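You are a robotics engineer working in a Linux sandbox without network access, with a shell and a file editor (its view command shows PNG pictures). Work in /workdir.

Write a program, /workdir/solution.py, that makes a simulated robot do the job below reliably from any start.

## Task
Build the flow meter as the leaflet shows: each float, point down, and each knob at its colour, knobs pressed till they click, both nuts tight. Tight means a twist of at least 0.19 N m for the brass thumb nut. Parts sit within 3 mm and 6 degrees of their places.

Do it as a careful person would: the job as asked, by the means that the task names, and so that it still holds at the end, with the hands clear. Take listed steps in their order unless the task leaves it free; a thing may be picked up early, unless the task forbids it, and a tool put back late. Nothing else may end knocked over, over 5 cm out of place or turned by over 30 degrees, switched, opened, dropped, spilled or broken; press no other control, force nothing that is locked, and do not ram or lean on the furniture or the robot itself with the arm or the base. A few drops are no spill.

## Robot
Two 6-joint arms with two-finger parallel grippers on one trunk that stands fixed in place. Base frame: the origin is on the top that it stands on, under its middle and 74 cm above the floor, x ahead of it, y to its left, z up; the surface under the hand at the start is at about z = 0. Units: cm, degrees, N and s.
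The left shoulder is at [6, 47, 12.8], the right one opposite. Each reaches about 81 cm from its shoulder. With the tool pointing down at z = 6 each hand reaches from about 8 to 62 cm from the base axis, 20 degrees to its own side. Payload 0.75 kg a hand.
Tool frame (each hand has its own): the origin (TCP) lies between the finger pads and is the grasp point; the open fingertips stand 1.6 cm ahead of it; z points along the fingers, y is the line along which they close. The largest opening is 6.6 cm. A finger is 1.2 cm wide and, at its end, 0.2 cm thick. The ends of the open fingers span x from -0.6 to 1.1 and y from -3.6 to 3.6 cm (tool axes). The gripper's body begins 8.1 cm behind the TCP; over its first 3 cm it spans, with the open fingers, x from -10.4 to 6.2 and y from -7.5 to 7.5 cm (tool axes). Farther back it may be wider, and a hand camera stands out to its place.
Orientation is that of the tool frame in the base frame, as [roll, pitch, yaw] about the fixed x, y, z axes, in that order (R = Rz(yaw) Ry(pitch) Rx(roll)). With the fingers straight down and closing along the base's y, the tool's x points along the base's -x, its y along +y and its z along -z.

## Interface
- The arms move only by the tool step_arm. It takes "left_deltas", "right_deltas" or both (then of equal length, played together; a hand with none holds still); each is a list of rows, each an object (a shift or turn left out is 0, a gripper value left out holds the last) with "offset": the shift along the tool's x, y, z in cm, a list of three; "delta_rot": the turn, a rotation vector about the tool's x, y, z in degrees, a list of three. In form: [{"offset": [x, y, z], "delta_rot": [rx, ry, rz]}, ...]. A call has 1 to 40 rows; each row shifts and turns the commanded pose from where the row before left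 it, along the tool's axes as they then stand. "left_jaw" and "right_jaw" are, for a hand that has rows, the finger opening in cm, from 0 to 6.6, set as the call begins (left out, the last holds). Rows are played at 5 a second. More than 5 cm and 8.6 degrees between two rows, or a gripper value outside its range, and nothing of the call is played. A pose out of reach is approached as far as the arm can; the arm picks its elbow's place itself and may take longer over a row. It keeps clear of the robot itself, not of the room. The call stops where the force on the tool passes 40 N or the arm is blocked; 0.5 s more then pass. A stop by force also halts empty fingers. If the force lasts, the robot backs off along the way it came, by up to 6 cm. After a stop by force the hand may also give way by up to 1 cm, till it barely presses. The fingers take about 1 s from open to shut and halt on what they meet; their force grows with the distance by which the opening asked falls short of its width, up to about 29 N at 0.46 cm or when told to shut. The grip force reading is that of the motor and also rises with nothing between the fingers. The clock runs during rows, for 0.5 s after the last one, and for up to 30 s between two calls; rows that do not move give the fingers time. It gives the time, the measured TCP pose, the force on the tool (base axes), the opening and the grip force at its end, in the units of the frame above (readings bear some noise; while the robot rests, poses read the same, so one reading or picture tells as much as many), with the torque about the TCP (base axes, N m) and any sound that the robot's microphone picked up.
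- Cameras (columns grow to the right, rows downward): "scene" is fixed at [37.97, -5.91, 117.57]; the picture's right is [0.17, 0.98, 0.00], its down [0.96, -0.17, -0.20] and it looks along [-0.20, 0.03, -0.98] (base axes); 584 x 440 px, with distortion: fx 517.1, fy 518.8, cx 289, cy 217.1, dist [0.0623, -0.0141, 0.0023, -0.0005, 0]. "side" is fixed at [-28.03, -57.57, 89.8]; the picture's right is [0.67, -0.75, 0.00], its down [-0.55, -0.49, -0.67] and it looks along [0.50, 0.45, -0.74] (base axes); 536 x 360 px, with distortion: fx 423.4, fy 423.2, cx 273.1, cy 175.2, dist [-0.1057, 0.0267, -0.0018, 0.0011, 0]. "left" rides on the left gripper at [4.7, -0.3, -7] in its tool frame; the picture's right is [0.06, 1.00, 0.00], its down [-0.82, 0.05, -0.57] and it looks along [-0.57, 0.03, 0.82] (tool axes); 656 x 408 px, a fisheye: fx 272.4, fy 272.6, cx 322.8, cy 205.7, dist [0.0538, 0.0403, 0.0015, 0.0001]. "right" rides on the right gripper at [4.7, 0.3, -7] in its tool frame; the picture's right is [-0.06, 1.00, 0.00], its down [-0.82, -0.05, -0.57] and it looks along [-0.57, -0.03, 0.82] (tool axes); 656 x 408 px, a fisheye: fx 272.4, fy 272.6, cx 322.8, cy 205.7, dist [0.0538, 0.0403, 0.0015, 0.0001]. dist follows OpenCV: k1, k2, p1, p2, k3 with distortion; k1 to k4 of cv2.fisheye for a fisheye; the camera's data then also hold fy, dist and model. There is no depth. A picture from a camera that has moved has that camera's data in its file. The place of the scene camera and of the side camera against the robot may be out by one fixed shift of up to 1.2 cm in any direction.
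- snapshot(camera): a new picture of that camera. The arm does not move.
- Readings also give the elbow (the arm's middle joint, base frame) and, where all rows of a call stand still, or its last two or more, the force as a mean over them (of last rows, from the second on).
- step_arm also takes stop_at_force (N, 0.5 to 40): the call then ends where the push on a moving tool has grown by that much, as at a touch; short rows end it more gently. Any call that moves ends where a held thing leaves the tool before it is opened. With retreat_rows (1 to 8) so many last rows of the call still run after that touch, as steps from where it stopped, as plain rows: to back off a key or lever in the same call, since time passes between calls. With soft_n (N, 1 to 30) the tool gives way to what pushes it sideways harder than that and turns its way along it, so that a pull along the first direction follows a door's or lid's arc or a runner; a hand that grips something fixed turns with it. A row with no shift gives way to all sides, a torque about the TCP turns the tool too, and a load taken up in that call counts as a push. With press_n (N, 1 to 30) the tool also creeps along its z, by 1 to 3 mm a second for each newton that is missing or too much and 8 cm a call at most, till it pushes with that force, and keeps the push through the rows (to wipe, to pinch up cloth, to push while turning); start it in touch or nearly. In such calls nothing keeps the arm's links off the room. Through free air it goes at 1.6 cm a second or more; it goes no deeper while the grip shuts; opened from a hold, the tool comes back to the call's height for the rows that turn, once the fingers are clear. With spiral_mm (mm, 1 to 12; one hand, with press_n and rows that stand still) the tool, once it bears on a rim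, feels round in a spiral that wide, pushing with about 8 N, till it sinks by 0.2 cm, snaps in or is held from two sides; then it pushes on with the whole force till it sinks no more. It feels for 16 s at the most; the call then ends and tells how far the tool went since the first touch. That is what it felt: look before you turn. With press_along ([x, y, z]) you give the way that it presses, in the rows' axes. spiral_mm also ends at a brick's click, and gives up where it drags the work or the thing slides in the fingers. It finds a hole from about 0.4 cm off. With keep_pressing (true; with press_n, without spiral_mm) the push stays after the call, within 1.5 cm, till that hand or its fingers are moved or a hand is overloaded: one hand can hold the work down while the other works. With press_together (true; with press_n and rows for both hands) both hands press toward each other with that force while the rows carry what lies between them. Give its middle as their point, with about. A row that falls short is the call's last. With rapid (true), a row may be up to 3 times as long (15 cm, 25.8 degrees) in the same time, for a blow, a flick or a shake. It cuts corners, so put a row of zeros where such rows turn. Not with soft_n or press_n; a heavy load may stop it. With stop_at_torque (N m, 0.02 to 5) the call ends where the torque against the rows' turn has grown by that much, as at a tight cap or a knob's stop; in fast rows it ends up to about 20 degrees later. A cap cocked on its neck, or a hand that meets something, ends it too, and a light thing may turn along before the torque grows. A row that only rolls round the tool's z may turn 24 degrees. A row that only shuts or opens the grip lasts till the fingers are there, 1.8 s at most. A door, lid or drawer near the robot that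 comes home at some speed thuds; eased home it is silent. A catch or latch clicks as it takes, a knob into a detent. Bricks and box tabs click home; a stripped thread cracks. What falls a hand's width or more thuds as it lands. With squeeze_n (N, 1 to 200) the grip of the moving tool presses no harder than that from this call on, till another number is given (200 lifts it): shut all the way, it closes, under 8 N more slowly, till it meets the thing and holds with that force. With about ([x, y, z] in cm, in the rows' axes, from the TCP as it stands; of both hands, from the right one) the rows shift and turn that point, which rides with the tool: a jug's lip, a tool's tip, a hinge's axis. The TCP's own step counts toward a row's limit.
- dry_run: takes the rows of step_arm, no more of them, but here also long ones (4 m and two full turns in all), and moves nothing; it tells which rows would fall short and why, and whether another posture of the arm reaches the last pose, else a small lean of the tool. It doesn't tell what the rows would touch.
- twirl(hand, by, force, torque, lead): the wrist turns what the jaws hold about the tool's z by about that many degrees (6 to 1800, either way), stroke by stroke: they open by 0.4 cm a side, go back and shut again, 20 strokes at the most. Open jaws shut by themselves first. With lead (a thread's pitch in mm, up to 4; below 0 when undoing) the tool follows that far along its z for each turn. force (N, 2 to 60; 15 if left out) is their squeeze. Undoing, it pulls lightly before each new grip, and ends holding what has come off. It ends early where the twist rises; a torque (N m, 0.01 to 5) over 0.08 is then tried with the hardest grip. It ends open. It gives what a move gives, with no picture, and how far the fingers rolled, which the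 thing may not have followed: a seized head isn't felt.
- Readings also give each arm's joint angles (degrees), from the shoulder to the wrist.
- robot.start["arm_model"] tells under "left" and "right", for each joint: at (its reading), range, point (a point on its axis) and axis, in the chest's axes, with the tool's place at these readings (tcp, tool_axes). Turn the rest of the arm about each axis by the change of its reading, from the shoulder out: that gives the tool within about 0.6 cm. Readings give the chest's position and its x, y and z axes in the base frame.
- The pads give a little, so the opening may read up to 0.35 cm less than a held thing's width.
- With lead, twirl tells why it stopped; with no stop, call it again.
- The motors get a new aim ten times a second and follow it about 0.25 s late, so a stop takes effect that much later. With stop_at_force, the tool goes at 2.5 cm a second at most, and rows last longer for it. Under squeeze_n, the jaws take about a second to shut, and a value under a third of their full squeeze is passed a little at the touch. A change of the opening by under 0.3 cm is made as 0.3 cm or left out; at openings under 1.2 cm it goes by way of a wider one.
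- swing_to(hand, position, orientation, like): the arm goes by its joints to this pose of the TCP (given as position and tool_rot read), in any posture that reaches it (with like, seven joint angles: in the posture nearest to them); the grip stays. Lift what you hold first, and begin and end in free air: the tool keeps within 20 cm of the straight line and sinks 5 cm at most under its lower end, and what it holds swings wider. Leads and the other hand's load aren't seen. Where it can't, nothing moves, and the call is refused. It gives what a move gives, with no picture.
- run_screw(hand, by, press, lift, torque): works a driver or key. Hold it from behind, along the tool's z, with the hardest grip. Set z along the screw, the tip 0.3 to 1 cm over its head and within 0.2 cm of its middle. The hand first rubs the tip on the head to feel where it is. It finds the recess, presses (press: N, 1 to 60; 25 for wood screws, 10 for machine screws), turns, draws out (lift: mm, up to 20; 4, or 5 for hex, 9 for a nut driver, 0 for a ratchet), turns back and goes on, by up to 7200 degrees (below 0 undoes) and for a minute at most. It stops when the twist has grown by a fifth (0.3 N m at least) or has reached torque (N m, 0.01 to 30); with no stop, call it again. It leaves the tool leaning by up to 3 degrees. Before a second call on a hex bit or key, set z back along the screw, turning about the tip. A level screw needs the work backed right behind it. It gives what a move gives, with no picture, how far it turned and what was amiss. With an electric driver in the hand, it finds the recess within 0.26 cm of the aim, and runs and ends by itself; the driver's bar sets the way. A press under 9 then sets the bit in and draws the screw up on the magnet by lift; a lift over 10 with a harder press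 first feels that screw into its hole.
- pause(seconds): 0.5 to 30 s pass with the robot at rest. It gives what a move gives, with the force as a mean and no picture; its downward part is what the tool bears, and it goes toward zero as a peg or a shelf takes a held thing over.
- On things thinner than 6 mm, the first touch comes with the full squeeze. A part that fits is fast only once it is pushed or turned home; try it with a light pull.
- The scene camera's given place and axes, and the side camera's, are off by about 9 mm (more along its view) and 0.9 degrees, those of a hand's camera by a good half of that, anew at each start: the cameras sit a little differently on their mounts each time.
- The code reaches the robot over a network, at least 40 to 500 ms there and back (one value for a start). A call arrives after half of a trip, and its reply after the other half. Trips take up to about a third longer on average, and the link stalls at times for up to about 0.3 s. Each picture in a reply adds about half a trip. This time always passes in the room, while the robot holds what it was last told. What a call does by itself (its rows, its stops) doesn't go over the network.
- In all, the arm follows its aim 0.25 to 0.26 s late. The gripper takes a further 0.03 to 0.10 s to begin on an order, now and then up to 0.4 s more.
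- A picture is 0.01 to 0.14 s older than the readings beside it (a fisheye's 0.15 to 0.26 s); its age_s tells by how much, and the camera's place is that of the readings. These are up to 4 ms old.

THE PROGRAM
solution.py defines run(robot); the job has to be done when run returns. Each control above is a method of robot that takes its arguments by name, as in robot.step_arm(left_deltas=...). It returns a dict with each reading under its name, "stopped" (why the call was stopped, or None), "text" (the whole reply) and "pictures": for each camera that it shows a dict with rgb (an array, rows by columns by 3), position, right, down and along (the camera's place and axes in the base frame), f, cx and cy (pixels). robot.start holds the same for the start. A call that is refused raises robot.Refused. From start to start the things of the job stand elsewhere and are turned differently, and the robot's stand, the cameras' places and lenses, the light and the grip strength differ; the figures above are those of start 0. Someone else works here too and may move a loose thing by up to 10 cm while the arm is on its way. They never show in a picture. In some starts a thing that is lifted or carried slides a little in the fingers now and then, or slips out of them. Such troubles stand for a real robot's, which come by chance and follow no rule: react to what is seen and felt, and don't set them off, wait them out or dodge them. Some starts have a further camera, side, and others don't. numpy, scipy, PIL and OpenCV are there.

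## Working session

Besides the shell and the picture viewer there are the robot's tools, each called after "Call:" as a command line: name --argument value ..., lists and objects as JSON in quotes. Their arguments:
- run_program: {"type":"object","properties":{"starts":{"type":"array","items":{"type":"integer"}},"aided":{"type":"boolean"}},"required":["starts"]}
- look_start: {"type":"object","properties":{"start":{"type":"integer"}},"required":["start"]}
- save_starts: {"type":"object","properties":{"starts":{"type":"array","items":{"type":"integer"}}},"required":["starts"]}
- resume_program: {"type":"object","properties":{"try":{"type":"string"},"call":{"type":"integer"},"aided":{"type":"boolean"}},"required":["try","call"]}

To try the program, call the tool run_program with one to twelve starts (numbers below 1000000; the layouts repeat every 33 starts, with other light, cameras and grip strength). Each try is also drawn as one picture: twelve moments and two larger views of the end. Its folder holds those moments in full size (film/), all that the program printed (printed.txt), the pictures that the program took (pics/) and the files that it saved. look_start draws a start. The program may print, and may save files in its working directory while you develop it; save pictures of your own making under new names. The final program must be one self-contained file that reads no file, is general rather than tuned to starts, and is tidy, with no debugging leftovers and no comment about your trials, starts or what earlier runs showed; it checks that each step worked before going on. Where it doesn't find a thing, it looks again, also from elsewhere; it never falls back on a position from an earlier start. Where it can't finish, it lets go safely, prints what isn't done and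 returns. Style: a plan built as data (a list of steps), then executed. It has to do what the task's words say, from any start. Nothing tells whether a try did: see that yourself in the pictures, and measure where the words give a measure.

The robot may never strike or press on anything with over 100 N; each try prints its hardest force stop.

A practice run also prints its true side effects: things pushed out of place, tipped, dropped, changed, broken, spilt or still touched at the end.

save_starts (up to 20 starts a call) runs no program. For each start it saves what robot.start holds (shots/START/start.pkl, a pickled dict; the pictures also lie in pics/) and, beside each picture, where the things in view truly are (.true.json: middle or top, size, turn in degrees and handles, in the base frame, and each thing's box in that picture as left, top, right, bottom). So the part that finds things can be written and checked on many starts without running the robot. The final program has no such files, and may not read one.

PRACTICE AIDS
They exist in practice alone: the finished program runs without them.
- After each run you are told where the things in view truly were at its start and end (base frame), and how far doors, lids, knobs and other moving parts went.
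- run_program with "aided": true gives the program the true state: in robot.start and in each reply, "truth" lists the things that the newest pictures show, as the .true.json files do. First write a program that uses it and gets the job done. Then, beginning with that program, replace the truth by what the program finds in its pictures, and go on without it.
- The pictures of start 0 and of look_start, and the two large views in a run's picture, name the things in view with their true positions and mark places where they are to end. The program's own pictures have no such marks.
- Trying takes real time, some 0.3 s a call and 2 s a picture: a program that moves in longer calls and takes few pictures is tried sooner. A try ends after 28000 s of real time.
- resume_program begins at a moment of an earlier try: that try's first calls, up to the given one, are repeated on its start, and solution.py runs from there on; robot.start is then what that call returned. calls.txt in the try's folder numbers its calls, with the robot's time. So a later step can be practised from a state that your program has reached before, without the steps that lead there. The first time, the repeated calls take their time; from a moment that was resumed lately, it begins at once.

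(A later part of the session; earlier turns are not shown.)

```bash
cd /workdir && cat src/10_geometry.py src/20_arm.py src/25_view.py src/30_space.py
```

```text
"""Builds the flow meter of the leaflet with two arms and their hand cameras.

Lengths are in cm and angles in degrees. A pose is a 4 x 4 matrix in the base
frame. Every part has its origin in the middle of its foot and its z up.
"""
import copy
import itertools
from dataclasses import dataclass, field, replace
from functools import cached_property

import cv2
import numpy as np
from scipy import ndimage
from scipy.sparse.csgraph import dijkstra
from scipy.spatial.transform import Rotation


class Trouble(Exception):
    """A step did not go as it should; the message tells how."""


class Lost(Trouble):
    """A thing is not where it was thought to be."""


# ---------------------------------------------------------------- geometry

X, Y, Z = np.eye(3)
norm = np.linalg.norm


def unit(v):
    return v / (norm(v, axis=-1, keepdims=True) + 1e-12)


def turn(axis, degrees=1.0):
    """Rotation matrices about an axis, or of a rotation vector."""
    v = np.radians(np.asarray(degrees, float)[..., None] * axis)
    return Rotation.from_rotvec(v.reshape(-1, 3)).as_matrix().reshape(v.shape[:-1] + (3, 3))


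def turn_of(R):
    """The rotation vectors of rotation matrices."""
    return np.degrees(Rotation.from_matrix(R.reshape(-1, 3, 3)).as_rotvec()).reshape(R.shape[:-1])


def pose(place=(0, 0, 0), R=np.eye(3)):
    place = np.asarray(place, float)
    M = np.zeros(np.broadcast_shapes(place.shape[:-1], R.shape[:-2]) + (4, 4))
    M[..., :3, :3], M[..., :3, 3], M[..., 3, 3] = R, place, 1
    return M


def inverse(M):
    R = np.swapaxes(M[..., :3, :3], -1, -2)
    return pose(-(R @ M[..., :3, 3:])[..., 0], R)


def apply(M, points):
    """Points (n x 3, or one) carried by one pose or by a stack of poses."""
    points = np.asarray(points, float)
    if points.ndim == 1:
        return M[..., :3, :3] @ points + M[..., :3, 3]
    return points @ np.swapaxes(M[..., :3, :3], -1, -2) + M[..., None, :3, 3]


def twist(six):
    """The pose of a shift and a rotation vector."""
    six = np.asarray(six, float)
    return pose(six[..., :3], turn(six[..., 3:]))


def twist_of(M):
    return np.concatenate([M[..., :3, 3], turn_of(M[..., :3, :3])], -1)


def flat(x, y, z, yaw=0.0):
    """The pose of something that stands upright."""
    return pose((x, y, z), turn(Z, yaw))


def yaw_of(M):
    return np.degrees(np.arctan2(M[..., 1, 0], M[..., 0, 0]))


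def tilt_of(M):
    return np.degrees(np.arccos(np.clip(M[..., 2, 2], -1, 1)))


def shifted(M, by):
    return pose(by) @ M


def between(A, B, parts):
    """Poses on the straight way from A to B, at these parts of it."""
    parts = np.asarray(parts, float)
    R = A[:3, :3] @ turn(turn_of(A[:3, :3].T @ B[:3, :3]), parts)
    return pose(A[:3, 3] + parts[:, None] * (B[:3, 3] - A[:3, 3]), R)


def downward(yaw, lean=0.0):
    """Tool axes with the fingers down, leaning toward the yaw's direction by lean."""
    return turn(Z, yaw) @ turn(Y, 180 - np.asarray(lean, float))


def grid(*axes):
    """All combinations of the values, as one array for each axis."""
    return [a.ravel() for a in np.meshgrid(*axes, indexing="ij")]


def log(text, *more):
    print(text)


# ---------------------------------------------------------------- the arms

UPPER_ARM, FOREARM, HAND = np.array([6.0, 0.0, 30.0]), 30.0, 20.0
JOINT_LOW = np.array([-165, -95, 22, -110, 14, -170.0])
JOINT_HIGH = np.array([165, 66, 165, 110, 122, 170.0])
SLACK = np.array([0.2, 0.5, 0.3, 0.12, 0.17, 0.22])  # how far friction holds each joint behind its aim
STIFFNESS = np.array([43, 265, 227, 10.4, 37, 10.4])  # N m for each radian
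ROLL = np.eye(6)[5]
WIDE_OPEN = 6.6


class Arm:
    """One arm with its gripper and camera.

    The joints' readings are off by constant offsets, and the shoulder is not
    quite where it is said to be; the calibration finds both. joints and pose
    are the corrected ones, and so are all goals.
    """

    def __init__(self, robot, side):
        self.robot, self.side = robot, side
        start = robot.start
        self.shoulder = np.add(start["arm_model"][side]["point"][1], start["chest position"])
        self.outward = np.sign(self.shoulder[1])
        self.offsets, self.misplaced, self.sag = np.zeros(6), pose(), np.zeros(6)
        self.sounds = []
        self.read(start)
        self.given_mount = inverse(self.reading) @ camera_pose(start["pictures"][side])
        self.mount, self.seen_mount = self.given_mount, None
        self.command = self.reading
        self.jaw = self.opening
        self.load = None

    def links(self, q):
        """The elbow's and the wrist's places and the tool's pose at these joint angles."""
        q = np.moveaxis(np.asarray(q, float), -1, 0)
        upper = turn(Z, q[0]) @ turn(Y, q[1])
        fore = upper @ turn(Y, q[2] - 90)
        tool = fore @ turn(X, q[3]) @ turn(Y, q[4]) @ turn(X, q[5]) @ turn(Y, 90)
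        elbow = self.shoulder + upper @ UPPER_ARM
        wrist = elbow + FOREARM * fore[..., 0]
        tool = pose(wrist + HAND * tool[..., 2], tool)
        return apply(self.misplaced, elbow), apply(self.misplaced, wrist), self.misplaced @ tool

    def tool_at(self, q):
        return self.links(q)[2]

    def joints_for(self, tool):
        """Joint angles, elbow up, for tool poses; NaN where the arm is too short."""
        tool = inverse(self.misplaced) @ tool
        x, y, z = np.moveaxis(tool[..., :3, 3] - HAND * tool[..., :3, 2] - self.shoulder, -1, 0)
        far, upper = np.sqrt(x * x + y * y + z * z), norm(UPPER_ARM)
        short = far > upper + FOREARM - 0.05
        at_shoulder = np.arccos(np.clip((upper**2 + far**2 - FOREARM**2) / (2 * upper * far), -1, 1))
        at_elbow = np.arccos(np.clip((upper**2 + FOREARM**2 - far**2) / (2 * upper * FOREARM), -1, 1))
        crank = np.arctan2(UPPER_ARM[0], UPPER_ARM[2])
        a, b, c = np.degrees([np.arctan2(y, x), np.arctan2(np.hypot(x, y), z) - at_shoulder - crank,
                              np.pi - at_elbow + crank])
        M = np.swapaxes(turn(Z, a) @ turn(Y, b + c - 90), -1, -2) @ tool[..., :3, :3] @ turn(Y, -90)
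        d, e, f = np.degrees([np.arctan2(M[..., 1, 0], -M[..., 2, 0]), np.arccos(np.clip(M[..., 0, 0], -1, 1)),
                              np.arctan2(M[..., 0, 1], M[..., 0, 2])])
        return np.where(short[..., None], np.nan, np.stack([a, b, c, d, e, f], -1))

    def leeway(self, q):
        """How far joint angles are from the nearest end of their range; below 0 out of reach."""
        return np.nan_to_num(np.minimum(q - JOINT_LOW, JOINT_HIGH - q).min(-1), nan=-99)

    def read(self, reply):
        side = self.side
        R = Rotation.from_euler("xyz", reply[side + "_tool_rot"], degrees=True).as_matrix()
        self.reading = pose(reply[side + "_position"], R)
        self.opening = reply[side + "_grip_width"]
        self.reply = reply
        self.sounds += [line for line in reply["text"].splitlines() if line.startswith("heard")]

    def corrected(self, reading):
        """The true joint angles at a pose as the robot reads it."""
        return self.joints_for(self.misplaced @ reading) + self.offsets

    def as_read(self, q):
        return inverse(self.misplaced) @ self.tool_at(np.asarray(q) - self.offsets)

    @property
    def joints(self):
        return self.corrected(self.reading)

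    @property
    def pose(self):
        return self.tool_at(self.joints)

    def divide(self, path, step, angle, eased=False):
        """The path from its first set of joint angles on, in legs of at most this step and angle."""
        legs = []
        for a, b in zip(path, path[1:]):
            poses = self.tool_at(np.linspace(a, b, 7))
            moves = 6 * twist_of(inverse(poses[:-1]) @ poses[1:])
            count = max(norm(moves[:, :3], axis=1).max() / step, norm(moves[:, 3:], axis=1).max() / angle,
                        np.abs(b - a).max() / angle)
            parts = np.linspace(0, 1, int(1.5 * count + 3 if eased else count + 2))[1:, None]
            legs += list(a + (b - a) * (parts**2 * (3 - 2 * parts) if eased else parts))
        return np.array(legs)

    def rows(self, poses):
        poses = np.concatenate([[self.command], poses])
        steps = np.round(twist_of(inverse(poses[:-1]) @ poses[1:]), 6)
        return {self.side + "_deltas": [{"offset": s[:3].tolist(), "delta_rot": s[3:].tolist()} for s in steps]}

    def can_reach(self, path):
        """Whether the robot itself finds that the arm can take these joint angles in turn."""
        return "fall short" not in self.robot.dry_run(**self.rows(self.as_read(path)))["text"]

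    def play(self, aims, jaw=None, **options):
        """Sends a row or more for each set of joint angles. Only a call with options may end early."""
        goals = self.as_read(self.divide([self.corrected(self.command), *aims], 4.5, 8.0))
        settings = dict(options)
        if jaw is not None:
            self.jaw = settings[self.side + "_jaw"] = float(np.clip(jaw, 0, WIDE_OPEN))
        for first in range(0, len(goals), 40):
            self.read(self.robot.step_arm(**self.rows(goals[first:first + 40]), **settings))
            why = self.reply["stopped"] or ("out of reach" if "out of reach" in self.reply["text"] else None)
            self.command = self.reading if why else goals[:first + 40][-1]
            if why and options:
                return why
            if why:
                raise Trouble(f"the {self.side} arm stopped: {why}")
        return None

    def follow(self, path, jaw=None, eased=False, learn=0.7):
        """Moves through joint angles, aiming beyond them by what each joint sags and sticks."""
        path = self.divide([self.joints, *path], 3.5, 6.5, eased)
        heading = np.clip(np.diff(path, axis=0, prepend=[self.joints]) / 0.05, -1, 1)
        self.play(path + self.sag + SLACK * heading, jaw)
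        self.sag = np.clip(self.sag + learn * np.abs(heading[-1]) * (path[-1] - self.joints), -2, 2)

    def slide(self, goal, step=0.8, **options):
        """Moves the tool on a straight line to a pose."""
        count = int(norm(goal[:3, 3] - self.pose[:3, 3]) / step) + 1
        path = self.joints_for(between(self.pose, goal, np.linspace(0, 1, count + 1)[1:]))
        if not np.isfinite(path).all():
            raise Trouble(f"the {self.side} arm is too short")
        self.follow(path, **options)

    def settle(self, goal, tolerance, point=(0, 0, 1), tries=8):
        """Brings a point of the tool level with and over its place at the goal.

        Each try backs off a little and comes down again, so that friction
        holds every joint from the side from which it goes on.
        """
        q, lower = self.joints_for(np.array([goal, shifted(goal, -0.5 * Z)]))
        if not np.isfinite(q).all():
            raise Trouble(f"the {self.side} arm is too short")
        down = np.where(lower - q < -0.01, -1, 1)
        back = q - down * [0.3, 0.6, 0.7, 0.4, 0.5, 0.4]
        for count in range(tries):
            miss = apply(self.pose, point) - apply(goal, point)
            if norm(miss * [1, 1, 0.5]) < tolerance * (1 + 0.1 * count):
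                return
            self.follow([back, q - 0.2 * down, q], learn=0.6)

    def push(self, force, point, sink=0.0):
        """Aims each joint beyond its angle by as much as makes a point of the tool bear with a force (N)."""
        q = self.joints
        levers = (apply(self.tool_at(q + 0.01 * np.eye(6)), point) - apply(self.pose, point)) / np.radians(0.01)
        beyond = np.degrees(0.01 * levers @ force / STIFFNESS)
        lower = np.nan_to_num(self.joints_for(shifted(self.pose, -sink * Z)) - q)
        beyond += lower + SLACK * np.clip((beyond + lower) / 0.2, -1, 1)
        self.play(np.linspace(self.corrected(self.command), q + self.sag + beyond, 4)[1:])

    def grip(self, jaw, **options):
        self.play([self.corrected(self.command)], jaw, **options)

    def rest(self, seconds=0.5):
        self.read(self.robot.pause(seconds=seconds))


def camera_pose(picture):
    axes = np.array([picture["right"], picture["down"], picture["along"]], float).T
    return pose(picture["position"], Rotation.from_matrix(axes).as_matrix())


# ---------------------------------------------------------------- pictures

class View:
    """One picture, with the arm that carried the camera, if any."""

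    def __init__(self, picture, arm=None):
        self.lens, self.arm = picture, arm
        self.rgb = picture["rgb"]
        self.given, self.known = camera_pose(picture), (None, None)
        if arm:
            self.read_joints, self.opening = arm.joints - arm.offsets, arm.opening

    @cached_property
    def grain(self):
        """The covariance of the colours' slope from pixel to pixel where the picture is plain."""
        image = cv2.blur(cv2.GaussianBlur(self.rgb.astype(np.float32), (0, 0), 0.65), (1, 3))
        slopes = np.gradient(image, axis=1)[::3, ::3][self.rgb[::3, ::3, 1] > 60]
        size = norm(slopes, axis=1)
        return np.cov(slopes[size < 2.5 * np.median(size)].T)

    @cached_property
    def blurred(self):
        return cv2.GaussianBlur(self.rgb, (0, 0), 1.0)

    @property
    def tool(self):
        if self.known[0] is not self.arm.offsets:
            self.known = self.arm.offsets, self.arm.tool_at(self.read_joints + self.arm.offsets)
        return self.known[1]

    @property
    def camera(self):
        return self.tool @ self.arm.mount if self.arm else self.given

    def pixels(self, points):
        """Where points, given in the camera's frame, lie in the picture."""
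        x, y, z = np.moveaxis(points, -1, 0)
        k = [float(value) for value in self.lens["dist"]]
        if self.lens["model"] == "fisheye":
            r = np.hypot(x, y) + 1e-9
            t = np.minimum(np.arctan2(r, z), 1.7)
            scale = t * (1 + t * t * (k[0] + t * t * (k[1] + t * t * (k[2] + t * t * k[3])))) / r
            a, b = x * scale, y * scale
        else:
            x, y = np.clip(x / np.maximum(z, 1e-3), -1.2, 1.2), np.clip(y / np.maximum(z, 1e-3), -1.2, 1.2)
            r2 = x * x + y * y
            scale = np.polyval([k[4], k[1], k[0], 1], r2)
            a = x * scale + 2 * k[2] * x * y + k[3] * (r2 + 2 * x * x)
            b = y * scale + 2 * k[3] * x * y + k[2] * (r2 + 2 * y * y)
        return np.stack([self.lens["f"] * a + self.lens["cx"], self.lens["fy"] * b + self.lens["cy"]], -1)

    def project(self, points):
        return self.pixels(apply(inverse(self.camera), points))

    def within(self, uv, border=4):
        """Whether pixels lie in the picture and, for a fisheye, in its lit circle."""
        height, width = self.rgb.shape[:2]
        u, v = np.moveaxis(uv, -1, 0)
        inside = (u > border) & (u < width - 1 - border) & (v > border) & (v < height - 1 - border)
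        if self.lens["model"] == "fisheye":
            inside &= np.hypot(u - self.lens["cx"], v - self.lens["cy"]) < 1.12 * self.lens["f"]
        return inside

    def behind_fingers(self, points, margin):
        """Whether the arm's own fingers hide points given in the camera's frame."""
        far = norm(points, axis=-1, keepdims=True)
        steps = np.minimum(np.arange(2.0, 13.0, 0.2), far - 0.15)
        x, y, z = np.moveaxis(apply(self.arm.mount, (points / far)[..., None, :] * steps[..., None]), -1, 0)
        low, high, inner, outer = finger_section(z)
        y = np.abs(y) - self.opening / 2
        return ((z < FINGERTIP + margin) & (x > low - margin) & (x < high + margin)
                & (y > inner - margin) & (y < outer + margin)).any(-1)


def nearest_views(views, point, count):
    """The views that show a point largest and most centrally."""
    def drawback(view):
        ray = apply(inverse(view.camera), point)
        blocked = not view.within(view.pixels(ray), 12) or view.behind_fingers(ray[None], 0.1)[0]
        return norm(ray) * (2 - unit(ray)[2]) + 100 * blocked

    return sorted(views, key=drawback)[:count]


def sample(image, uv, how=cv2.INTER_LINEAR):
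    """The image's values at pixels of any shape."""
    rows = uv.astype(np.float32).reshape(-1, uv.shape[-2], 2)
    values = cv2.remap(image, rows, None, how, borderMode=cv2.BORDER_REPLICATE)
    return values.reshape(uv.shape[:-1] + image.shape[2:])


# ---------------------------------------------------------------- free space

def block(x0, x1, y0, y1, z0, z1, corner=0.0):
    """A solid as its middle, its half sizes and the radius of its upright corners."""
    return [(x0 + x1) / 2, (y0 + y1) / 2, (z0 + z1) / 2, (x1 - x0) / 2, (y1 - y0) / 2, (z1 - z0) / 2, corner]


def post(x, y, radius, z0, z1):
    return block(x - radius, x + radius, y - radius, y + radius, z0, z1, radius)


class Solids:
    """Solids at their poses, given as pairs of a pose and a list of solids."""

    def __init__(self, groups):
        listed = [(where, solid) for where, solids in groups for solid in solids]
        sizes = np.array([solid for _, solid in listed], np.float32).reshape(-1, 7)
        frames = np.array([where for where, _ in listed]).reshape(-1, 4, 4) @ pose(sizes[:, :3])
        self.into, self.half, self.corner = inverse(frames).astype(np.float32), sizes[:, 3:6], sizes[:, 6]
        extent = (np.abs(frames[:, :3, :3]) @ self.half[..., None])[..., 0]
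        self.low, self.high = frames[:, :3, 3] - extent, frames[:, :3, 3] + extent

    def distance(self, points, limit):
        """From each point to the nearest solid: below 0 inside one, and the limit at most."""
        P = np.ascontiguousarray(points.reshape(-1, 3).T, np.float32)
        nearest = np.full(P.shape[1], limit, np.float32)
        near = ((self.low - limit < P.max(1)) & (self.high + limit > P.min(1))).all(1)
        for k in np.flatnonzero(near):
            x, y, z = np.abs(self.into[k, :3, :3] @ P + self.into[k, :3, 3:]) - self.half[k, :, None]
            side = outside(x + self.corner[k], y + self.corner[k]) - self.corner[k]
            np.minimum(nearest, outside(side, z), out=nearest)
        return nearest.reshape(points.shape[:-1])


def outside(a, b):
    return np.sqrt(np.maximum(a, 0)**2 + np.maximum(b, 0)**2) + np.minimum(np.maximum(a, b), 0)


FINGERTIP = 1.6


def finger_section(z):
    """A finger at this z of the tool: its ends in x, and how far its two faces lie outside the opening."""
    back = FINGERTIP - z
    return (np.maximum(-0.12 - 0.365 * back, -2.7), np.minimum(0.86 + 0.21 * back, 2.4),
            0.1 * back, np.minimum(0.23 + 0.41 * back, 2.9))


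def finger_balls():
    balls = []
    for z in (1.47, 1.2, 0.85, 0.4, -0.15, -0.8, -1.6, -2.6, -3.8, -5.2, -6.8):
        low, high, inner, outer = finger_section(z)
        low, radius = min(low, -0.6), (outer - inner) / 2
        count = int(np.clip(np.ceil((high - low) / radius / 2), 2, 5))
        balls += [(x, inner + radius, z, radius) for x in np.linspace(low + radius, high - radius, count)]
    return np.array(balls)


FINGER_BALLS = finger_balls()
BODY_BALLS = np.array(
    [(x, y, -9.9, 2.0) for x in (-2.3, 0.8) for y in (-6, -3, 0, 3, 6)]
    + [(4.7, y, -8.4, 2.0) for y in (-0.8, 0.8)]
    + [(x, y, z, 2.4) for x, z in ((-5.5, -12.5), (-8.8, -11.3), (-9.0, -14)) for y in (-1.2, 1.2)]
    + [(0, 0, z, 3.8) for z in (-13.5, -17, -20.5)])

COARSE_HAND = np.array([(0, 0, -2, 4.5), (0, -4, -9, 4.5), (0, 4, -9, 4.5), (-7, 0, -12, 4.5), (0, 0, -17, 4.5)])


def hand_balls(opening):
    """Balls (x, y, z, radius) in the tool's frame that fill the gripper."""
    finger = FINGER_BALLS + [0, opening / 2, 0, 0]
    return np.vstack([finger, finger * [1, -1, 1, 1], BODY_BALLS])


def filling(shape, where):
    """Balls that fill a thing at this pose."""
    balls = []
    for solid in np.array(shape.solids):
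        radius = max(solid[3:6].min(), min(solid[3:5].min(), 1.2), 0.5)
        spans = np.maximum(solid[3:6] - 0.7 * radius, 0) * (solid[3:6] > 1.01 * radius)
        steps = grid(*(np.linspace(-span, span, int(np.ceil(1.1 * span / max(radius, 0.9))) + 1) for span in spans))
        balls += [(*apply(where, solid[:3] + step), radius) for step in zip(*steps)]
    return np.array(balls)


def arm_balls(arm, q, balls):
    """The middles and radii of the tool's balls, and of some along the arm, at these joint angles."""
    elbow, wrist, tool = arm.links(q)
    along = np.array([0.0, 0.2, 0.4, 0.6, 0.8])[:, None]
    forearm = elbow[..., None, :] + along * (wrist - elbow)[..., None, :]
    middles = np.concatenate([apply(tool, balls[:, :3]), forearm], -2)
    return middles, np.append(balls[:, 3], [5.0, 4.5, 4.0, 3.5, 3.5])


class Space:
    """The room that one arm has among solids, with these balls riding on its tool."""

    WEIGHTS = np.array([1.0, 1.0, 0.7, 0.4, 0.45, 0.25])

    def __init__(self, arm, solids, balls):
        self.arm, self.solids, self.balls = arm, solids, balls

    def clearance(self, q):
        """The smallest gap at each set of joint angles, up to 3 cm; far below 0 out of reach."""
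        q = np.asarray(q)
        gaps = np.full(q.shape[:-1], -9.0)
        valid = np.isfinite(q).all(-1)
        if valid.any():
            middles, radii = arm_balls(self.arm, q[valid], self.balls)
            gaps[valid] = np.minimum((self.solids.distance(middles, 8.0) - radii).min(-1), 3.0)
        return gaps

    def route(self, start, goal, margin=1.8):
        """Joint angles that lead from start to goal with this gap, or with less near ends that have less."""
        ends, end_gaps = self.arm.tool_at([start, goal])[:, :3, 3], self.clearance([start, goal])

        def surplus(q):
            away = norm(self.arm.tool_at(q)[:, None, :3, 3] - ends, axis=-1)
            return self.clearance(q) - np.minimum((end_gaps - 0.2 + 0.15 * away).min(-1), margin)

        def passable(a, b):
            return surplus(np.linspace(a, b, int(norm((b - a) * self.WEIGHTS) / 1.0) + 2)).min() >= 0

        if passable(start, goal):
            return [goal]
        chance = np.random.default_rng(0)
        level = self.arm.tool_at(np.linspace(start, goal, 5))
        raised = self.arm.joints_for(np.vstack([shifted(level, rise * Z) for rise in (2, 4, 7, 10, 14)]))
        for spread, count in ((0, 0), (8, 300), (16, 300), (30, 500)):
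            along = np.clip(chance.uniform(-0.2, 1.2, (count, 1)), 0, 1)
            nodes = np.vstack([raised, start + along * (goal - start) + chance.normal(0, spread, (count, 6))])
            nodes = nodes[self.arm.leeway(nodes) > 0]
            nodes = np.vstack([start, goal, nodes[surplus(nodes) > 0.3][:110]])
            lengths = norm((nodes[:, None] - nodes) * self.WEIGHTS, axis=-1) + 3
            free = set()
            for _ in range(250):
                came_from = dijkstra(lengths, indices=1, return_predecessors=True)[1]
                if came_from[0] < 0:
                    break
                way = [0]
                while way[-1] != 1:
                    way.append(came_from[way[-1]])
                for a, b in zip(way, way[1:]):
                    if (a, b) not in free and not passable(nodes[a], nodes[b]):
                        lengths[a, b] = lengths[b, a] = 0
                        break
                    free.add((a, b))
                else:
                    return list(nodes[way[1:]])
        raise Trouble(f"the {self.arm.side} arm finds no free way")
```

```bash
cd /workdir && cat src/35_shapes.py src/40_models.py src/45_fit.py src/50_search.py src/52_finder.py
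```

```text
# ---------------------------------------------------------------- the things

# Weights of red, green and blue whose sum is higher inside an edge than outside; ANY takes any contrast.
ANY = np.zeros(3)
BRIGHT = np.array([0.3, 0.4, 0.3])
GREY = np.array([0.8, -1.4, 0.6])
PAINTS = {"red": np.array([1, -0.7, -0.3]), "yellow": np.array([0.5, 0.5, -1]), "blue": np.array([-0.8, -0.2, 1])}


def ring(x, y, z, radius, paint, count=20):
    """Samples of an edge, in rows of point, tangent, outward direction and paint."""
    out = turn(Z, (np.arange(count) + 0.5) * 360 / count) @ X
    return np.hstack([(x, y, z) + radius * out, np.cross(Z, out), out, np.tile(paint, (count, 1))])


def line(a, b, outward, paint, count):
    along = np.subtract(b, a)
    points = a + along * (np.arange(count)[:, None] + 0.5) / count
    return np.hstack([points, np.tile([*unit(along), *outward, *paint], (count, 1))])


def rectangle(x0, x1, y0, y1, z, paint, corner=0.3, spacing=0.7):
    across, along = int((x1 - x0) / spacing) + 1, int((y1 - y0) / spacing) + 1
    return np.vstack(
        [line((x, y0 + corner, z), (x, y1 - corner, z), s * X, paint, along) for x, s in ((x0, -1), (x1, 1))]
        + [line((x0 + corner, y, z), (x1 - corner, y, z), s * Y, paint, across) for y, s in ((y0, -1), (y1, 1))])


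@dataclass(eq=False)
class Shape:
    """What a thing fills, and the edges that show it.

    A part also has a paint that sets its outline off, a tint by which it is
    searched for, and holds: the points at which the pads may take it. A
    turned part has a profile of (z, radius) points; the others are blocks.
    """
    name: str
    solids: list
    edges: np.ndarray = field(default_factory=lambda: np.zeros((0, 12)))
    paint: np.ndarray = None
    tint: str = None
    holds: tuple = ()
    profile: np.ndarray = None

    @property
    def height(self):
        return max(solid[2] + solid[5] for solid in self.solids)

    @property
    def width(self):
        return 2 * max(solid[3] for solid in self.solids)

    @property
    def is_round(self):
        return self.profile is not None

    @property
    def middle(self):
        return self.height / 2 * Z

    @cached_property
    def lying(self):
        """The poses in which the part can rest on its side, with its middle over the origin."""
        z, r = self.profile.T if self.is_round else ((0, self.height), (self.width / 2,) * 2)
        corners = np.float32([*zip(z, r), *zip(z, np.negative(r))])
        hull = cv2.convexHull(corners)[:, 0]
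        poses = []
        for a, b in zip(hull, np.roll(hull, -1, 0)):
            axial, radial = unit(b - a)[::-1] * [1, -1]
            if norm(b - a) > 0.8 and radial > 0.5:
                R = turn(Y, np.degrees(np.arccos(-axial)))
                poses.append(pose(-(R @ self.middle) * [1, 1, 0] + (axial * a[0] + radial * a[1]) * Z, R))
        return poses

    def outline(self, eye):
        """The edge samples that face an eye at this point of the thing's frame."""
        edges = self.edges[~hidden(Solids([(pose(), self.solids)]), self.edges[:, :3], eye, -0.04)]
        if self.paint is None:
            return edges
        if not self.is_round:
            return np.vstack([edges, self.block_silhouette(eye)])
        rim = self.silhouette(eye)
        beside = rim[:, :3] + 0.08 * rim[:, 6:9]
        ray = beside[:, None] + unit(beside - eye)[:, None] * np.arange(-5, 5, 0.1)[:, None]
        radius = np.interp(ray[..., 2], *self.profile.T, left=-1, right=-1)
        return np.vstack([edges, rim[~(norm(ray[..., :2], axis=-1) < radius).any(1)]])

    def block_silhouette(self, eye):
        middle, half, axes = np.array(self.solids[0][:3]), np.array(self.solids[0][3:6]), np.eye(3)
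        rows = []
        for a, b in itertools.combinations(range(3), 2):
            along = max(half[3 - a - b] - 0.4, 0.05) * axes[3 - a - b]
            for s, t in itertools.product((1, -1), repeat=2):
                if (s * (eye - middle)[a] > half[a]) != (t * (eye - middle)[b] > half[b]):
                    out = s * axes[a] + t * axes[b]
                    corner = middle + half * out
                    rows.append(line(corner - along, corner + along, out, self.paint, int(4 * along.max()) + 1))
        return np.vstack(rows)

    def silhouette(self, eye):
        z, r = np.vstack([(self.profile[0, 0], 0), self.profile, (self.profile[-1, 0], 0)]).T
        normals = unit(np.stack([np.diff(z), -np.diff(r)], -1))
        bearing, far = np.degrees(np.arctan2(eye[1], eye[0])), np.hypot(*eye[:2]) + 1e-6
        rows = []
        for k, (radial, axial) in enumerate(normals):
            cosine = (r[k] - axial * (eye[2] - z[k]) / max(radial, 1e-9)) / far
            if radial > 0.1 and abs(cosine) < 1:
                for side in (1, -1):
                    out = turn(Z, bearing + side * np.degrees(np.arccos(cosine))) @ X
                    rows.append(line(r[k] * out + z[k] * Z, r[k + 1] * out + z[k + 1] * Z, radial * out + axial * Z,
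                                     self.paint, int(3.5 * (z[k + 1] - z[k]) ** 0.8) + 1))
            if k:
                corner = ring(0, 0, z[k], r[k], self.paint, int(10 + 22 * r[k]))
                faces = [n[0] * corner[:, 6:9] + n[1] * Z for n in normals[k - 1:k + 1]]
                facing = [(face * (eye - corner[:, :3])).sum(1) for face in faces]
                corner[:, 6:9] = unit(faces[0] * np.abs(facing[1])[:, None] + faces[1] * np.abs(facing[0])[:, None])
                rows.append(corner[facing[0] * facing[1] < 0])
        return np.vstack(rows)


def hidden(solids, points, eye, margin):
    """Whether solids, grown by the margin, stand between the points and the eye."""
    if not len(points):
        return np.zeros(0, bool)
    steps = np.append(np.arange(0.3 + 3 * max(margin, 0), 6, 0.25), np.arange(6, 22, 0.45))
    ray = eye - points
    steps = np.minimum(steps, norm(ray, axis=1, keepdims=True))
    return (solids.distance(points[:, None] + unit(ray)[:, None] * steps[..., None], 1.0) < margin).any(1)


def turned(name, profile, paint, tint, holds, edges=()):
    walls = zip(profile, profile[1:])
    solids = [post(0, 0, max(r0, r1), z0, z1) for (z0, r0), (z1, r1) in walls if z1 > z0]
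    edges = np.vstack([np.zeros((0, 12)), *edges])
    return Shape(name, solids, edges, paint, tint, tuple((0, 0, z) for z in holds), np.array(profile, float))


@dataclass(eq=False)
class Thing:
    shape: Shape
    pose: np.ndarray
    state: str = "fixed"  # or, of a part: racked, loose, held, placed, missing

    @property
    def middle(self):
        return apply(self.pose, self.shape.middle)


def solids_of(things):
    return Solids([(thing.pose, thing.shape.solids) for thing in things])


COLOUR_Y = {"red": 4.6, "yellow": 0.0, "blue": -4.6}
DECK, KNOB_DECK, KNOB_X, SLOT_X, ROD_Y, ROD_TOP = 3.5, 2.515, -4.2, 1.73, 8.6, 15.05
WHITE = GREY + BRIGHT

METER = Shape(
    "meter",
    [block(-6.7, 3.4, -11.85, 11.85, 0, 0.6), block(-2, 2.8, -9.8, 9.8, 0, DECK), block(-6.2, -2, -7.2, 7.2, 0, KNOB_DECK)]
    + [post(KNOB_X, y, 0.3, KNOB_DECK, DECK + 0.5) for y in COLOUR_Y.values()]
    + [block(2.8, 5.0, y - 0.4, y + 0.4, 1.3, 2.5) for y in COLOUR_Y.values()]
    + [post(0, y, 0.3, DECK, ROD_TOP) for y in (ROD_Y, -ROD_Y)],
    np.vstack(
        [ring(KNOB_X, y, KNOB_DECK, radius, side * PAINTS[colour])
         for colour, y in COLOUR_Y.items() for radius, side in ((1.482, 1), (1.093, -1))]
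        + [ring(0, y, DECK, 1.421, PAINTS[colour]) for colour, y in COLOUR_Y.items()]
        + [rectangle(-2, 2.805, -9.778, 9.778, DECK, BRIGHT),
           line((-6.183, -6.8, KNOB_DECK), (-6.183, 6.8, KNOB_DECK), -X, BRIGHT, 20)]
        + [line((-5.9, s * 7.16, KNOB_DECK), (-2.6, s * 7.16, KNOB_DECK), s * Y, BRIGHT, 6) for s in (1, -1)]))
METER_BLOCKS = Shape("meter without its foot plate", METER.solids[1:])

FINGERS = Shape("open fingers", [], np.vstack([
    line(np.multiply(a, mirror), np.multiply(b, mirror), np.multiply(outward, mirror), -BRIGHT, count)
    for mirror in ((1, 1, 1), (1, -1, 1)) for a, b, outward, count in (
        ((0.70, 3.293, 1.5), (0.01, 3.290, 1.5), (0, -1, 0.3), 8),
        ((0.926, 3.658, 1.2), (1.544, 4.906, -1.8), (1, 0.3, 0.3), 18),
        ((-0.218, 3.321, 1.2), (-1.933, 3.800, -3.5), (-0.3, -1, 0), 18))]))

LEAFLET = Shape("leaflet", [block(0.55 * z - 0.2, 18, -21.4, 21.4, z, z + 3) for z in range(0, 27, 3)])

TUBE_RACK = Shape("tube rack", [block(-7.8, 2.2, -8.2, 8.2, 0, 2.4, 0.6)], np.vstack(
    [rectangle(-7.81, 2.21, -8.21, 8.21, 2.4, WHITE, 0.8)]
    + [ring(-5.8, y, 2.4, 0.685, -BRIGHT, 14) for y in (5.5, 0, -5.5)]))
SLEEVE_RACK = Shape("sleeve rack", [block(-5, 5, -10.4, 10.4, 0, 2.2, 0.6)], np.vstack(
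    [rectangle(-5.01, 5.01, -10.42, 10.42, 2.2, WHITE, 0.8)]
    + [ring(-3.22, y, 2.2, 0.7, -BRIGHT, 14) for y in (4.4, 0, -4.4)]))

KNOBS = {colour: turned(colour + " knob", [(0, 1), (1.66, 1), (1.8, 0.86)], paint, colour, [1.1])
         for colour, paint in PAINTS.items()}
FLOATS = {colour: turned(colour + " float", [(0, 0.24), (0.55, 0.65), (2.2, 0.65)], paint, colour, [1.85])
          for colour, paint in PAINTS.items()}
STOPPER = turned("stopper", [(0, 0.67), (0.85, 0.67), (0.85, 1.15), (1.72, 1.15), (1.72, 0.41), (3.7, 0.42), (4.6, 0.33)],
                 WHITE, "light", [1.4, 3.3])
NUT = turned("nut", [(0, 0.57), (0.45, 0.57), (0.45, 0.97), (1.4, 0.97)], PAINTS["yellow"], "yellow", [1.0],
             [ring(0, 0, 1.4, 0.32, -BRIGHT, 16), ring(0, 0, 1.4, 0.97, PAINTS["yellow"], 30)])
SLEEVE = turned("sleeve", [(0, 0.65), (8.5, 0.65)], ANY, "light", [7.2], [ring(0, 0, 8.5, 0.31, -BRIGHT, 12)])
TUBE = turned("tube", [(0, 1), (9, 1)], ANY, "light", [7.6])
PLATE = Shape("backing plate", [block(-0.2, 0.2, -7, 7, 0, 9.4)], paint=ANY, tint="light",
              holds=tuple((0, side * y, 8.75) for side in (1, -1) for y in (1.2, 1.6, 2.2, 3.1)))
BAR = Shape("head bar", [block(-2.2, 2.2, -9.8, 9.8, 0, 1.6)],
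            np.vstack([ring(0, y, 1.6, 0.54, -BRIGHT, 12) for y in COLOUR_Y.values()]
                      + [ring(0, y, 1.6, 0.37, -BRIGHT, 10) for y in (ROD_Y, -ROD_Y)]),
            -BRIGHT, "dark", ((0, 0, 1.0),))

# What the racks always hold, and the holes in which a small part may stand.
RACKED = {TUBE_RACK: [(TUBE, flat(0, y, 0.6)) for y in (5.5, 0, -5.5)],
          SLEEVE_RACK: [(SLEEVE, flat(0, y, 0.65)) for y in (8.8, -8.8)] + [(PLATE, flat(3.8, 0, 0.6))]}
HOLES = {TUBE_RACK: [(shape, flat(-5.8, y, 1.5)) for y in (5.5, 0, -5.5) for shape in FLOATS.values()],
         SLEEVE_RACK: [(STOPPER, flat(-3.2, y, 1.35)) for y in (4.4, 0, -4.4)]}
LOOSE = [*KNOBS.values(), *FLOATS.values(), STOPPER, STOPPER, STOPPER, NUT, NUT]


# ---------------------------------------------------------------- fitting edges to pictures

@dataclass
class Fit:
    pose: np.ndarray
    information: np.ndarray
    support: float
    count: float

    @property
    def score(self):
        """The share of the edges that were found, less where they are few."""
        return self.support * self.count / (self.count + 10)


UNSEEN = Fit(pose(), np.zeros((6, 6)), 0.0, 0.0)


def play_of(shift, turns, frame=pose()):
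    """How far a thing may be off along and about the axes of a frame that rides on it, as a 6 x 6 matrix."""
    R = frame[:3, :3]
    carried = np.block([[R, np.radians(np.cross(frame[:3, 3], R.T).T)], [0 * R, R]])
    return carried * np.maximum(np.concatenate([np.broadcast_to(shift, 3), np.broadcast_to(turns, 3)]), 0.005)


def visible_edges(shape, where, view, hiders=None):
    to_camera = inverse(view.camera) @ where
    edges = shape.outline(inverse(to_camera)[:3, 3])
    points = apply(to_camera, edges[:, :3])
    keep = view.within(view.pixels(points)) & (points[:, 2] > 0)
    edges, points = edges[keep], points[keep]
    if view.arm and shape is not FINGERS:
        edges = edges[~view.behind_fingers(points, 0.03)]
    if hiders is not None:
        edges = edges[~hidden(hiders, apply(where, edges[:, :3]), view.camera[:3, 3], 0.05)]
    return edges


def edge_pixels(edges, to_camera, view):
    """The samples' pixels, and the outward normals of their edges in the picture."""
    uv, ahead, out = (view.pixels(apply(to_camera, edges[:, :3] + 0.01 * step))
                      for step in (0, edges[:, 3:6], edges[:, 6:9]))
    normal = unit(ahead - uv)[:, ::-1] * [-1, 1]
    return uv, normal * np.sign((normal * (out - uv)).sum(1))[:, None]


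def contrast(inside_less_outside, paint):
    any_kind = ~paint.any(-1)
    return np.where(any_kind, 0.6 * norm(inside_less_outside, axis=-1), (inside_less_outside * paint).sum(-1))


def find_edges(view, uv, normal, paint, reach):
    """How far along each normal an edge lies, and a weight for its strength."""
    steps = np.arange(-reach - 2, reach + 2.01, 0.25)
    image = view.rgb.astype(np.float32)
    colours = sum(sample(image, (uv + k * normal[:, ::-1] * [-1, 1])[:, None] + steps[:, None] * normal[:, None],
                         cv2.INTER_CUBIC) for k in (-1, 0, 1)) / 3
    slope = contrast(-4 * ndimage.gaussian_filter1d(colours, 2.6, axis=1, order=1, mode="nearest"), paint[:, None])
    before, here, after, steps = slope[:, :-2], slope[:, 1:-1], slope[:, 2:], steps[1:-1]
    peak = (here > before) & (here >= after) & (here > 0) & (np.abs(steps) <= reach)
    best = np.where(peak, np.sqrt(np.abs(here)) * np.exp(-0.5 * (steps / reach)**2), -1).argmax(1)
    a, b, c, found = (values[np.arange(len(uv)), best] for values in (before, here, after, peak))
    offset = steps[best] + np.where(found, 0.125 * (a - c) / np.minimum(a - 2 * b + c, -1e-9), 0)
    grain = np.sqrt(np.where(paint.any(1), (paint @ view.grain * paint).sum(1), 0.36 * view.grain.trace()))
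    return offset, found * np.clip((b - 2 * grain - 0.7) / (3 * grain + 2), 0, 1)


def refine(shape, start, sights, guess, spread, reaches):
    """Moves a pose till its edges lie on those of the pictures.

    Blur makes all edges seem a little farther in or out, which is a seventh unknown.
    """
    where, prior = start, np.diag([0, 0, 0, 0, 0, 0, 60.0])
    prior[:6, :6] = np.linalg.inv(spread @ spread.T)
    for reach in reaches:
        slopes, offsets, strengths = [], [], []
        for view, camera, edges in sights:
            to_camera = inverse(camera) @ where
            uv, normal = edge_pixels(edges, to_camera, view)
            offset, strength = find_edges(view, uv, normal, edges[:, 9:], reach)
            moved = view.pixels(apply(to_camera, edges[:, None, :3] + 1e-3 * np.eye(3))) - uv[:, None]
            slope = 1e3 * (moved * normal[:, None]).sum(-1)
            slopes.append(np.column_stack([slope, np.radians(np.cross(edges[:, :3], slope)), np.ones(len(uv))]))
            offsets.append(offset)
            strengths.append(strength * view.within(uv))
        J, offset, strength = np.vstack(slopes), np.concatenate(offsets), np.concatenate(strengths)
        astray, step = np.append(twist_of(inverse(guess) @ where), 0), np.zeros(7)
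        for width in (0.8, 0.6, 0.45, 0.4, 0.4):
            weight = strength / (1 + ((offset - J @ step) / (width * reach))**2)**2
            information = J.T @ (J * weight[:, None])
            step = np.linalg.solve(information + prior, J.T @ (weight * offset) - prior @ astray)
        where = where @ twist(step[:6])
    agreement = strength / (1 + ((offset - J @ step) / 1.2)**2)**2
    shared = np.outer(information[6, :6], information[6, :6]) / (information[6, 6] + prior[6, 6])
    return Fit(where, information[:6, :6] - shared, agreement.mean(), agreement.sum())


def likely_poses(sights, guess, spread, tries):
    """Poses round the guess, best first, with the share of their edges that have contrast in the pictures."""
    steps = np.random.default_rng(0).normal(0, 1, (tries, 6))
    steps[0] = 0
    poses = guess @ twist(steps @ spread.T)
    scores = np.zeros(tries)
    for view, camera, edges in sights:
        edges = edges[::len(edges) // 90 + 1]
        normal = edge_pixels(edges, inverse(camera) @ guess, view)[1]
        uv = view.pixels(apply(inverse(camera) @ poses, edges[:, :3]))
        inside, outside = (sample(view.blurred, uv + side * normal).astype(np.float32) for side in (-1.8, 1.8))
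        step = np.maximum(contrast(inside - outside, edges[:, 9:]), 0)
        scores += (np.tanh(step / 30) * view.within(uv)).mean(1) / len(sights)
    order = np.argsort(-scores)
    return poses[order], scores[order]


def sights_of(shape, where, views, hiders):
    sights = [(view, view.camera, visible_edges(shape, where, view, hiders)) for view in views]
    return [sight for sight in sights if len(sight[2]) > 3]


def fit(shape, guess, views, spread, hiders=None, tries=0):
    """The pose of a thing, known beforehand within a spread (see play_of)."""
    sights = sights_of(shape, guess, views, hiders)
    if not sights:
        return UNSEEN
    starts = [guess, *likely_poses(sights, guess, spread, tries)[0][:3]] if tries else [guess]
    best = max((refine(shape, start, sights, guess, spread, (5, 3, 2)) for start in starts), key=lambda f: f.count)
    sights = sights_of(shape, best.pose, views, hiders)
    return refine(shape, best.pose, sights, guess, spread, (2.5, 1.6, 1.6)) if sights else UNSEEN


# ---------------------------------------------------------------- searching the table

CELL = 0.3
CELL_X, CELL_Y = np.arange(-8, 62, CELL), np.arange(-64, 64, CELL)
HUES = {"red": (0.9, -0.12), "yellow": (0.18, -1.05), "blue": (-0.47, 0.51)}


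def table_cells(z, stride=1):
    return np.stack(np.meshgrid(CELL_X[::stride], CELL_Y[::stride], [z], indexing="ij"), -1)[:, :, 0]


def sight_mask(view):
    """The pixels that show the room rather than the arm's own fingers."""
    height, width = view.rgb.shape[:2]
    mask = np.uint8(view.within(np.stack(np.meshgrid(np.arange(width), np.arange(height)), -1)))
    if view.arm:
        levels = np.arange(FINGERTIP + 0.15, -7.5, -0.35)
        low, high, inner, outer = finger_section(levels)
        for side in (1, -1):
            corners = [np.stack([x, side * (view.opening / 2 + y), levels], -1)
                       for x in (low - 0.1, high + 0.1) for y in (inner - 0.1, outer + 0.1)]
            uv = view.pixels(apply(inverse(view.arm.mount), np.stack(corners, 1)))
            for a, b in zip(uv, uv[1:]):
                cv2.fillConvexPoly(mask, cv2.convexHull(np.vstack([a, b]).astype(np.int32)), 0)
    return mask


def covered(view, things):
    """The pixels that these things may fill."""
    mask = np.zeros(view.rgb.shape[:2], np.uint8)
    steps = np.stack(grid((-1, 0, 1), (-1, -0.5, 0, 0.5, 1), (-1, 1)), -1)
    for thing in things:
        for solid in np.array(thing.shape.solids):
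            points = apply(inverse(view.camera) @ thing.pose, solid[:3] + steps * (solid[3:6] + 0.2))
            points = points[unit(points)[:, 2] > -0.1]
            if len(points) > 2:
                cv2.fillConvexPoly(mask, cv2.convexHull(view.pixels(points).astype(np.int32)), 1)
    return mask > 0


def tints(view, mask):
    """Maps from 0 to 255 of how red, yellow, blue, light, dark and bare the pixels are, judged against the mat."""
    logs = np.log(cv2.GaussianBlur(view.rgb.astype(np.float32), (0, 0), 0.6) + 4)
    colours = np.dstack([logs[..., 0] - logs[..., 1], logs[..., 2] - logs[..., 1], logs[..., 1]])
    uv = view.project(table_cells(0, 4))
    mat = sample(colours, uv)[(sample(mask, uv, cv2.INTER_NEAREST) > 0) & view.within(uv)]
    mat = mat[mat[:, 2] > np.percentile(mat[:, 2], 15)]
    green = -mat[:, 0] - mat[:, 1]
    a, b, light = np.moveaxis(colours - np.median(mat[green > np.percentile(green, 55)], 0), -1, 0)
    maps = {}
    for colour, (u, v) in HUES.items():
        along, across = (a - 0.17) * u + (b - 0.12) * v, np.abs((a - 0.17) * v - (b - 0.12) * u)
        maps[colour] = np.clip((along - across) / (u * u + v * v) / 0.35, 0, 1) * (light > -1.7)
    greyish = np.clip((a + 0.5 * b) / 0.1 - 0.5, 0, 1)
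    maps["light"] = greyish * np.clip(2.2 - np.hypot(a - 0.19, b - 0.06) / 0.09, 0, 1) * np.clip(light / 0.25 + 1.8, 0, 1)
    maps["dark"] = np.clip((-light - 0.3) / 0.2, 0, 1) * np.clip(3 - np.hypot(a - 0.17, b - 0.12) / 0.08, 0, 1)
    maps["bare"] = np.clip(2 - np.hypot(a, 0.6 * b) / 0.06, 0, 1)
    return {name: np.uint8(255 * values) for name, values in maps.items()}


class Map:
    """The tints of several pictures, laid over each other on level planes."""

    def __init__(self, views):
        self.views = views
        self.masks = [sight_mask(view) for view in views]
        self.tints = [tints(view, mask) for view, mask in zip(views, self.masks)]

    def leave_out(self, things):
        for view, mask in zip(self.views, self.masks):
            mask[covered(view, things)] = 0

    def layers(self, z, *names):
        totals, weights = 0.0, 0.01
        for view, maps, mask in zip(self.views, self.tints, self.masks):
            points = apply(inverse(view.camera), table_cells(z)).astype(np.float32)
            uv = view.pixels(points)
            weight = sample(mask, uv, cv2.INTER_NEAREST) * (view.camera[2, 3] / norm(points, axis=-1))**4
            totals, weights = totals + weight * np.array([sample(maps[name], uv) for name in names]), weights + weight
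        return (totals / weights / 255).astype(np.float32)

    def meter(self):
        """Finds the meter by its six coloured rings."""
        r = CELL * np.hypot(*np.mgrid[-8:9, -8:9])
        band, around = np.exp(-((r - 1.3) / 0.25)**2), (r > 1.9) & (r < 2.3)
        kernel = band / band.sum() - around / around.sum()
        marks = [(np.sqrt(np.clip(cv2.filter2D(layer, -1, kernel), 0, 0.5)), x, y, 1 / 4.2)
                 for x, z in ((0, DECK), (KNOB_X, KNOB_DECK))
                 for layer, y in zip(self.layers(z, *COLOUR_Y), COLOUR_Y.values())]
        return best_places(marks, np.arange(-180, 180, 3))[0]

    def leaflet(self):
        """Finds the leaflet, which faces the robot, by where the mat ends at its foot."""
        bare = cv2.GaussianBlur(self.layers(0, "bare")[0], (0, 0), 1.0)
        marks = [(bare, x, y, -0.1 * x) for y in np.linspace(-20, 20, 17) for x in (-0.6, 0.6)]
        marks += [(bare, x, side * y, weight) for side in (1, -1) for x, y, weight in ((1, 22.5, 0.15), (1, 20, -0.15))]
        return best_places(marks, np.arange(-40, 41, 1.0))[0]

    def slab(self, shape, tint):
        """The likeliest poses of a rack or the bar, going by its flat top."""
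        x, y, _, half_x, half_y = shape.solids[0][:5]
        top = cv2.GaussianBlur(self.layers(shape.height, tint)[0], (0, 0), 1.5)
        rim = rectangle(-half_x, half_x, -half_y, half_y, 0, ANY, spacing=2.8)
        marks = [(top, *(edge[:2] + out * edge[6:8]), weight / len(rim))
                 for edge in rim for out, weight in ((-0.7, 1.0), (0.9, -0.7))]
        return [middle @ flat(0, 0, 0, yaw) @ pose((-x, -y, 0))
                for middle in best_places(marks, np.arange(-90, 90, 3), 3) for yaw in (0, 180)]

    def tint_inside(self, shape, where, views, hiders):
        """How much of a part's tint the pictures have just within its outline, from 0 to 1."""
        values = [0.0]
        for view, camera, edges in sights_of(shape, where, views, hiders):
            uv, normal = edge_pixels(edges, inverse(camera) @ where, view)
            values += list(sample(self.tints[self.views.index(view)][shape.tint], uv - 2 * normal) / 255)
        return np.mean(values)

    def blobs(self, tint, count):
        """The places of the strongest small patches of a tint."""
        layer = self.layers(1.3, tint)[0]
        patch = cv2.GaussianBlur(layer, (0, 0), 1.6) - 0.8 * cv2.GaussianBlur(layer, (0, 0), 7)
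        return [np.array([CELL_X[i], CELL_Y[j], 0]) for i, j in peaks(patch, 1.2, count) if patch[i, j] > 0.1]


def peaks(scores, apart, count):
    """The cells of the highest scores that are each the highest within a distance."""
    i, j = np.nonzero(scores == ndimage.maximum_filter(scores, 2 * int(apart / CELL) + 1))
    return [(i[k], j[k]) for k in np.argsort(-scores[i, j])[:count]]


def best_places(marks, yaws, count=1):
    """The poses at which marks (a layer, x, y and a weight each) sum highest."""
    size, pad = (len(CELL_X), len(CELL_Y)), 90
    padded = {id(layer): np.pad(layer, pad, mode="edge") for layer, *_ in marks}
    scores, turns = np.full(size, -np.inf), np.zeros(size)
    for yaw in yaws:
        R = turn(Z, yaw)[:2, :2]
        total = np.zeros(size, np.float32)
        for layer, x, y, weight in marks:
            i, j = np.rint(R @ (x, y) / CELL).astype(int) + pad
            total += np.float32(weight) * padded[id(layer)][i:i + size[0], j:j + size[1]]
        turns[total > scores] = yaw
        scores = np.maximum(scores, total)
    return [flat(CELL_X[i], CELL_Y[j], 0, turns[i, j]) for i, j in peaks(scores, 3, count)]


# ---------------------------------------------------------------- finding the parts

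def resting_play(shape, where, shift, turns):
    """How far a part that rests on something may be off: along the table, and about the vertical."""
    upright = where[2, 2] > 0.99
    rocking = 0.3 if upright else turns / 2
    yawing = 0 if shape.is_round and upright else turns
    return play_of((shift, shift, 0.06), (rocking, rocking, yawing), pose(shape.middle, where[:3, :3].T))


def best_fit(shape, guesses, views, hiders, shift=0.45, turns=12):
    """The best fit of a resting part, begun from the most promising of these poses."""
    promise = []
    for guess in guesses:
        sights = sights_of(shape, guess, views, hiders)
        if sights:
            poses, scores = likely_poses(sights, guess, resting_play(shape, guess, shift, turns), 250)
            promise.append((scores[0], poses[0]))
    fits = [fit(shape, where, views, resting_play(shape, where, shift / 2, turns / 2), hiders)
            for _, where in sorted(promise, key=lambda pair: -pair[0])[:1 + len(guesses) // 8]]
    return max(fits, key=lambda found: found.score, default=UNSEEN)


def find_parts(survey, shapes, standing):
    """Poses for as many of these shapes as the pictures show, apart from the things known to stand there."""
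    hiders = solids_of(standing)
    sought = [shape.tint for shape in shapes]
    spots = {tint: survey.blobs(tint, 4 + sought.count(tint)) for tint in set(sought)}
    options = []

    def consider(shape, guesses, **leeway):
        views = nearest_views(survey.views, apply(guesses[0], shape.middle), 3)
        found = best_fit(shape, guesses, views, hiders, **leeway)
        if found.support > 0.55 and survey.tint_inside(shape, found.pose, views, hiders) > 0.35:
            options.append((shape, found))

    def choose():
        chosen, wanted = [], list(shapes)
        for shape, found in sorted(options, key=lambda option: -option[1].score * (6 + option[1].pose[2, 2])):
            thing = Thing(shape, found.pose, "loose")
            if shape in wanted and all(norm(thing.middle - other.middle) > 1.2 for other, _ in chosen):
                chosen.append((thing, found))
                wanted.remove(shape)
        return chosen

    for shape in dict.fromkeys(shapes):
        for rack in standing:
            for where in (rack.pose @ hole for kind, hole in HOLES.get(rack.shape, ()) if kind is shape):
                consider(shape, [where], shift=0.1)
        for spot in spots[shape.tint]:
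            consider(shape, [pose(spot + floor_at(spot, standing) * Z)])
    sure = [thing for thing, found in choose() if found.support > 0.68]
    for shape in dict.fromkeys(shapes):
        if sum(thing.shape is shape for thing in sure) < shapes.count(shape):
            for spot in spots[shape.tint]:
                if all(norm((thing.middle - spot)[:2]) > 1.2 for thing in sure):
                    consider(shape, [flat(*spot[:2], floor_at(spot, standing), yaw) @ rest
                                     for rest in shape.lying for yaw in range(0, 360, 30)], shift=0.6)
    return choose()


def floor_at(spot, standing):
    """The height of the top on which a part at this spot would rest."""
    heights = np.arange(0.05, 4, 0.1)
    return 0.1 * np.sum(solids_of(standing).distance(spot * [1, 1, 0] + heights[:, None] * Z, 1.0) < 0)
```

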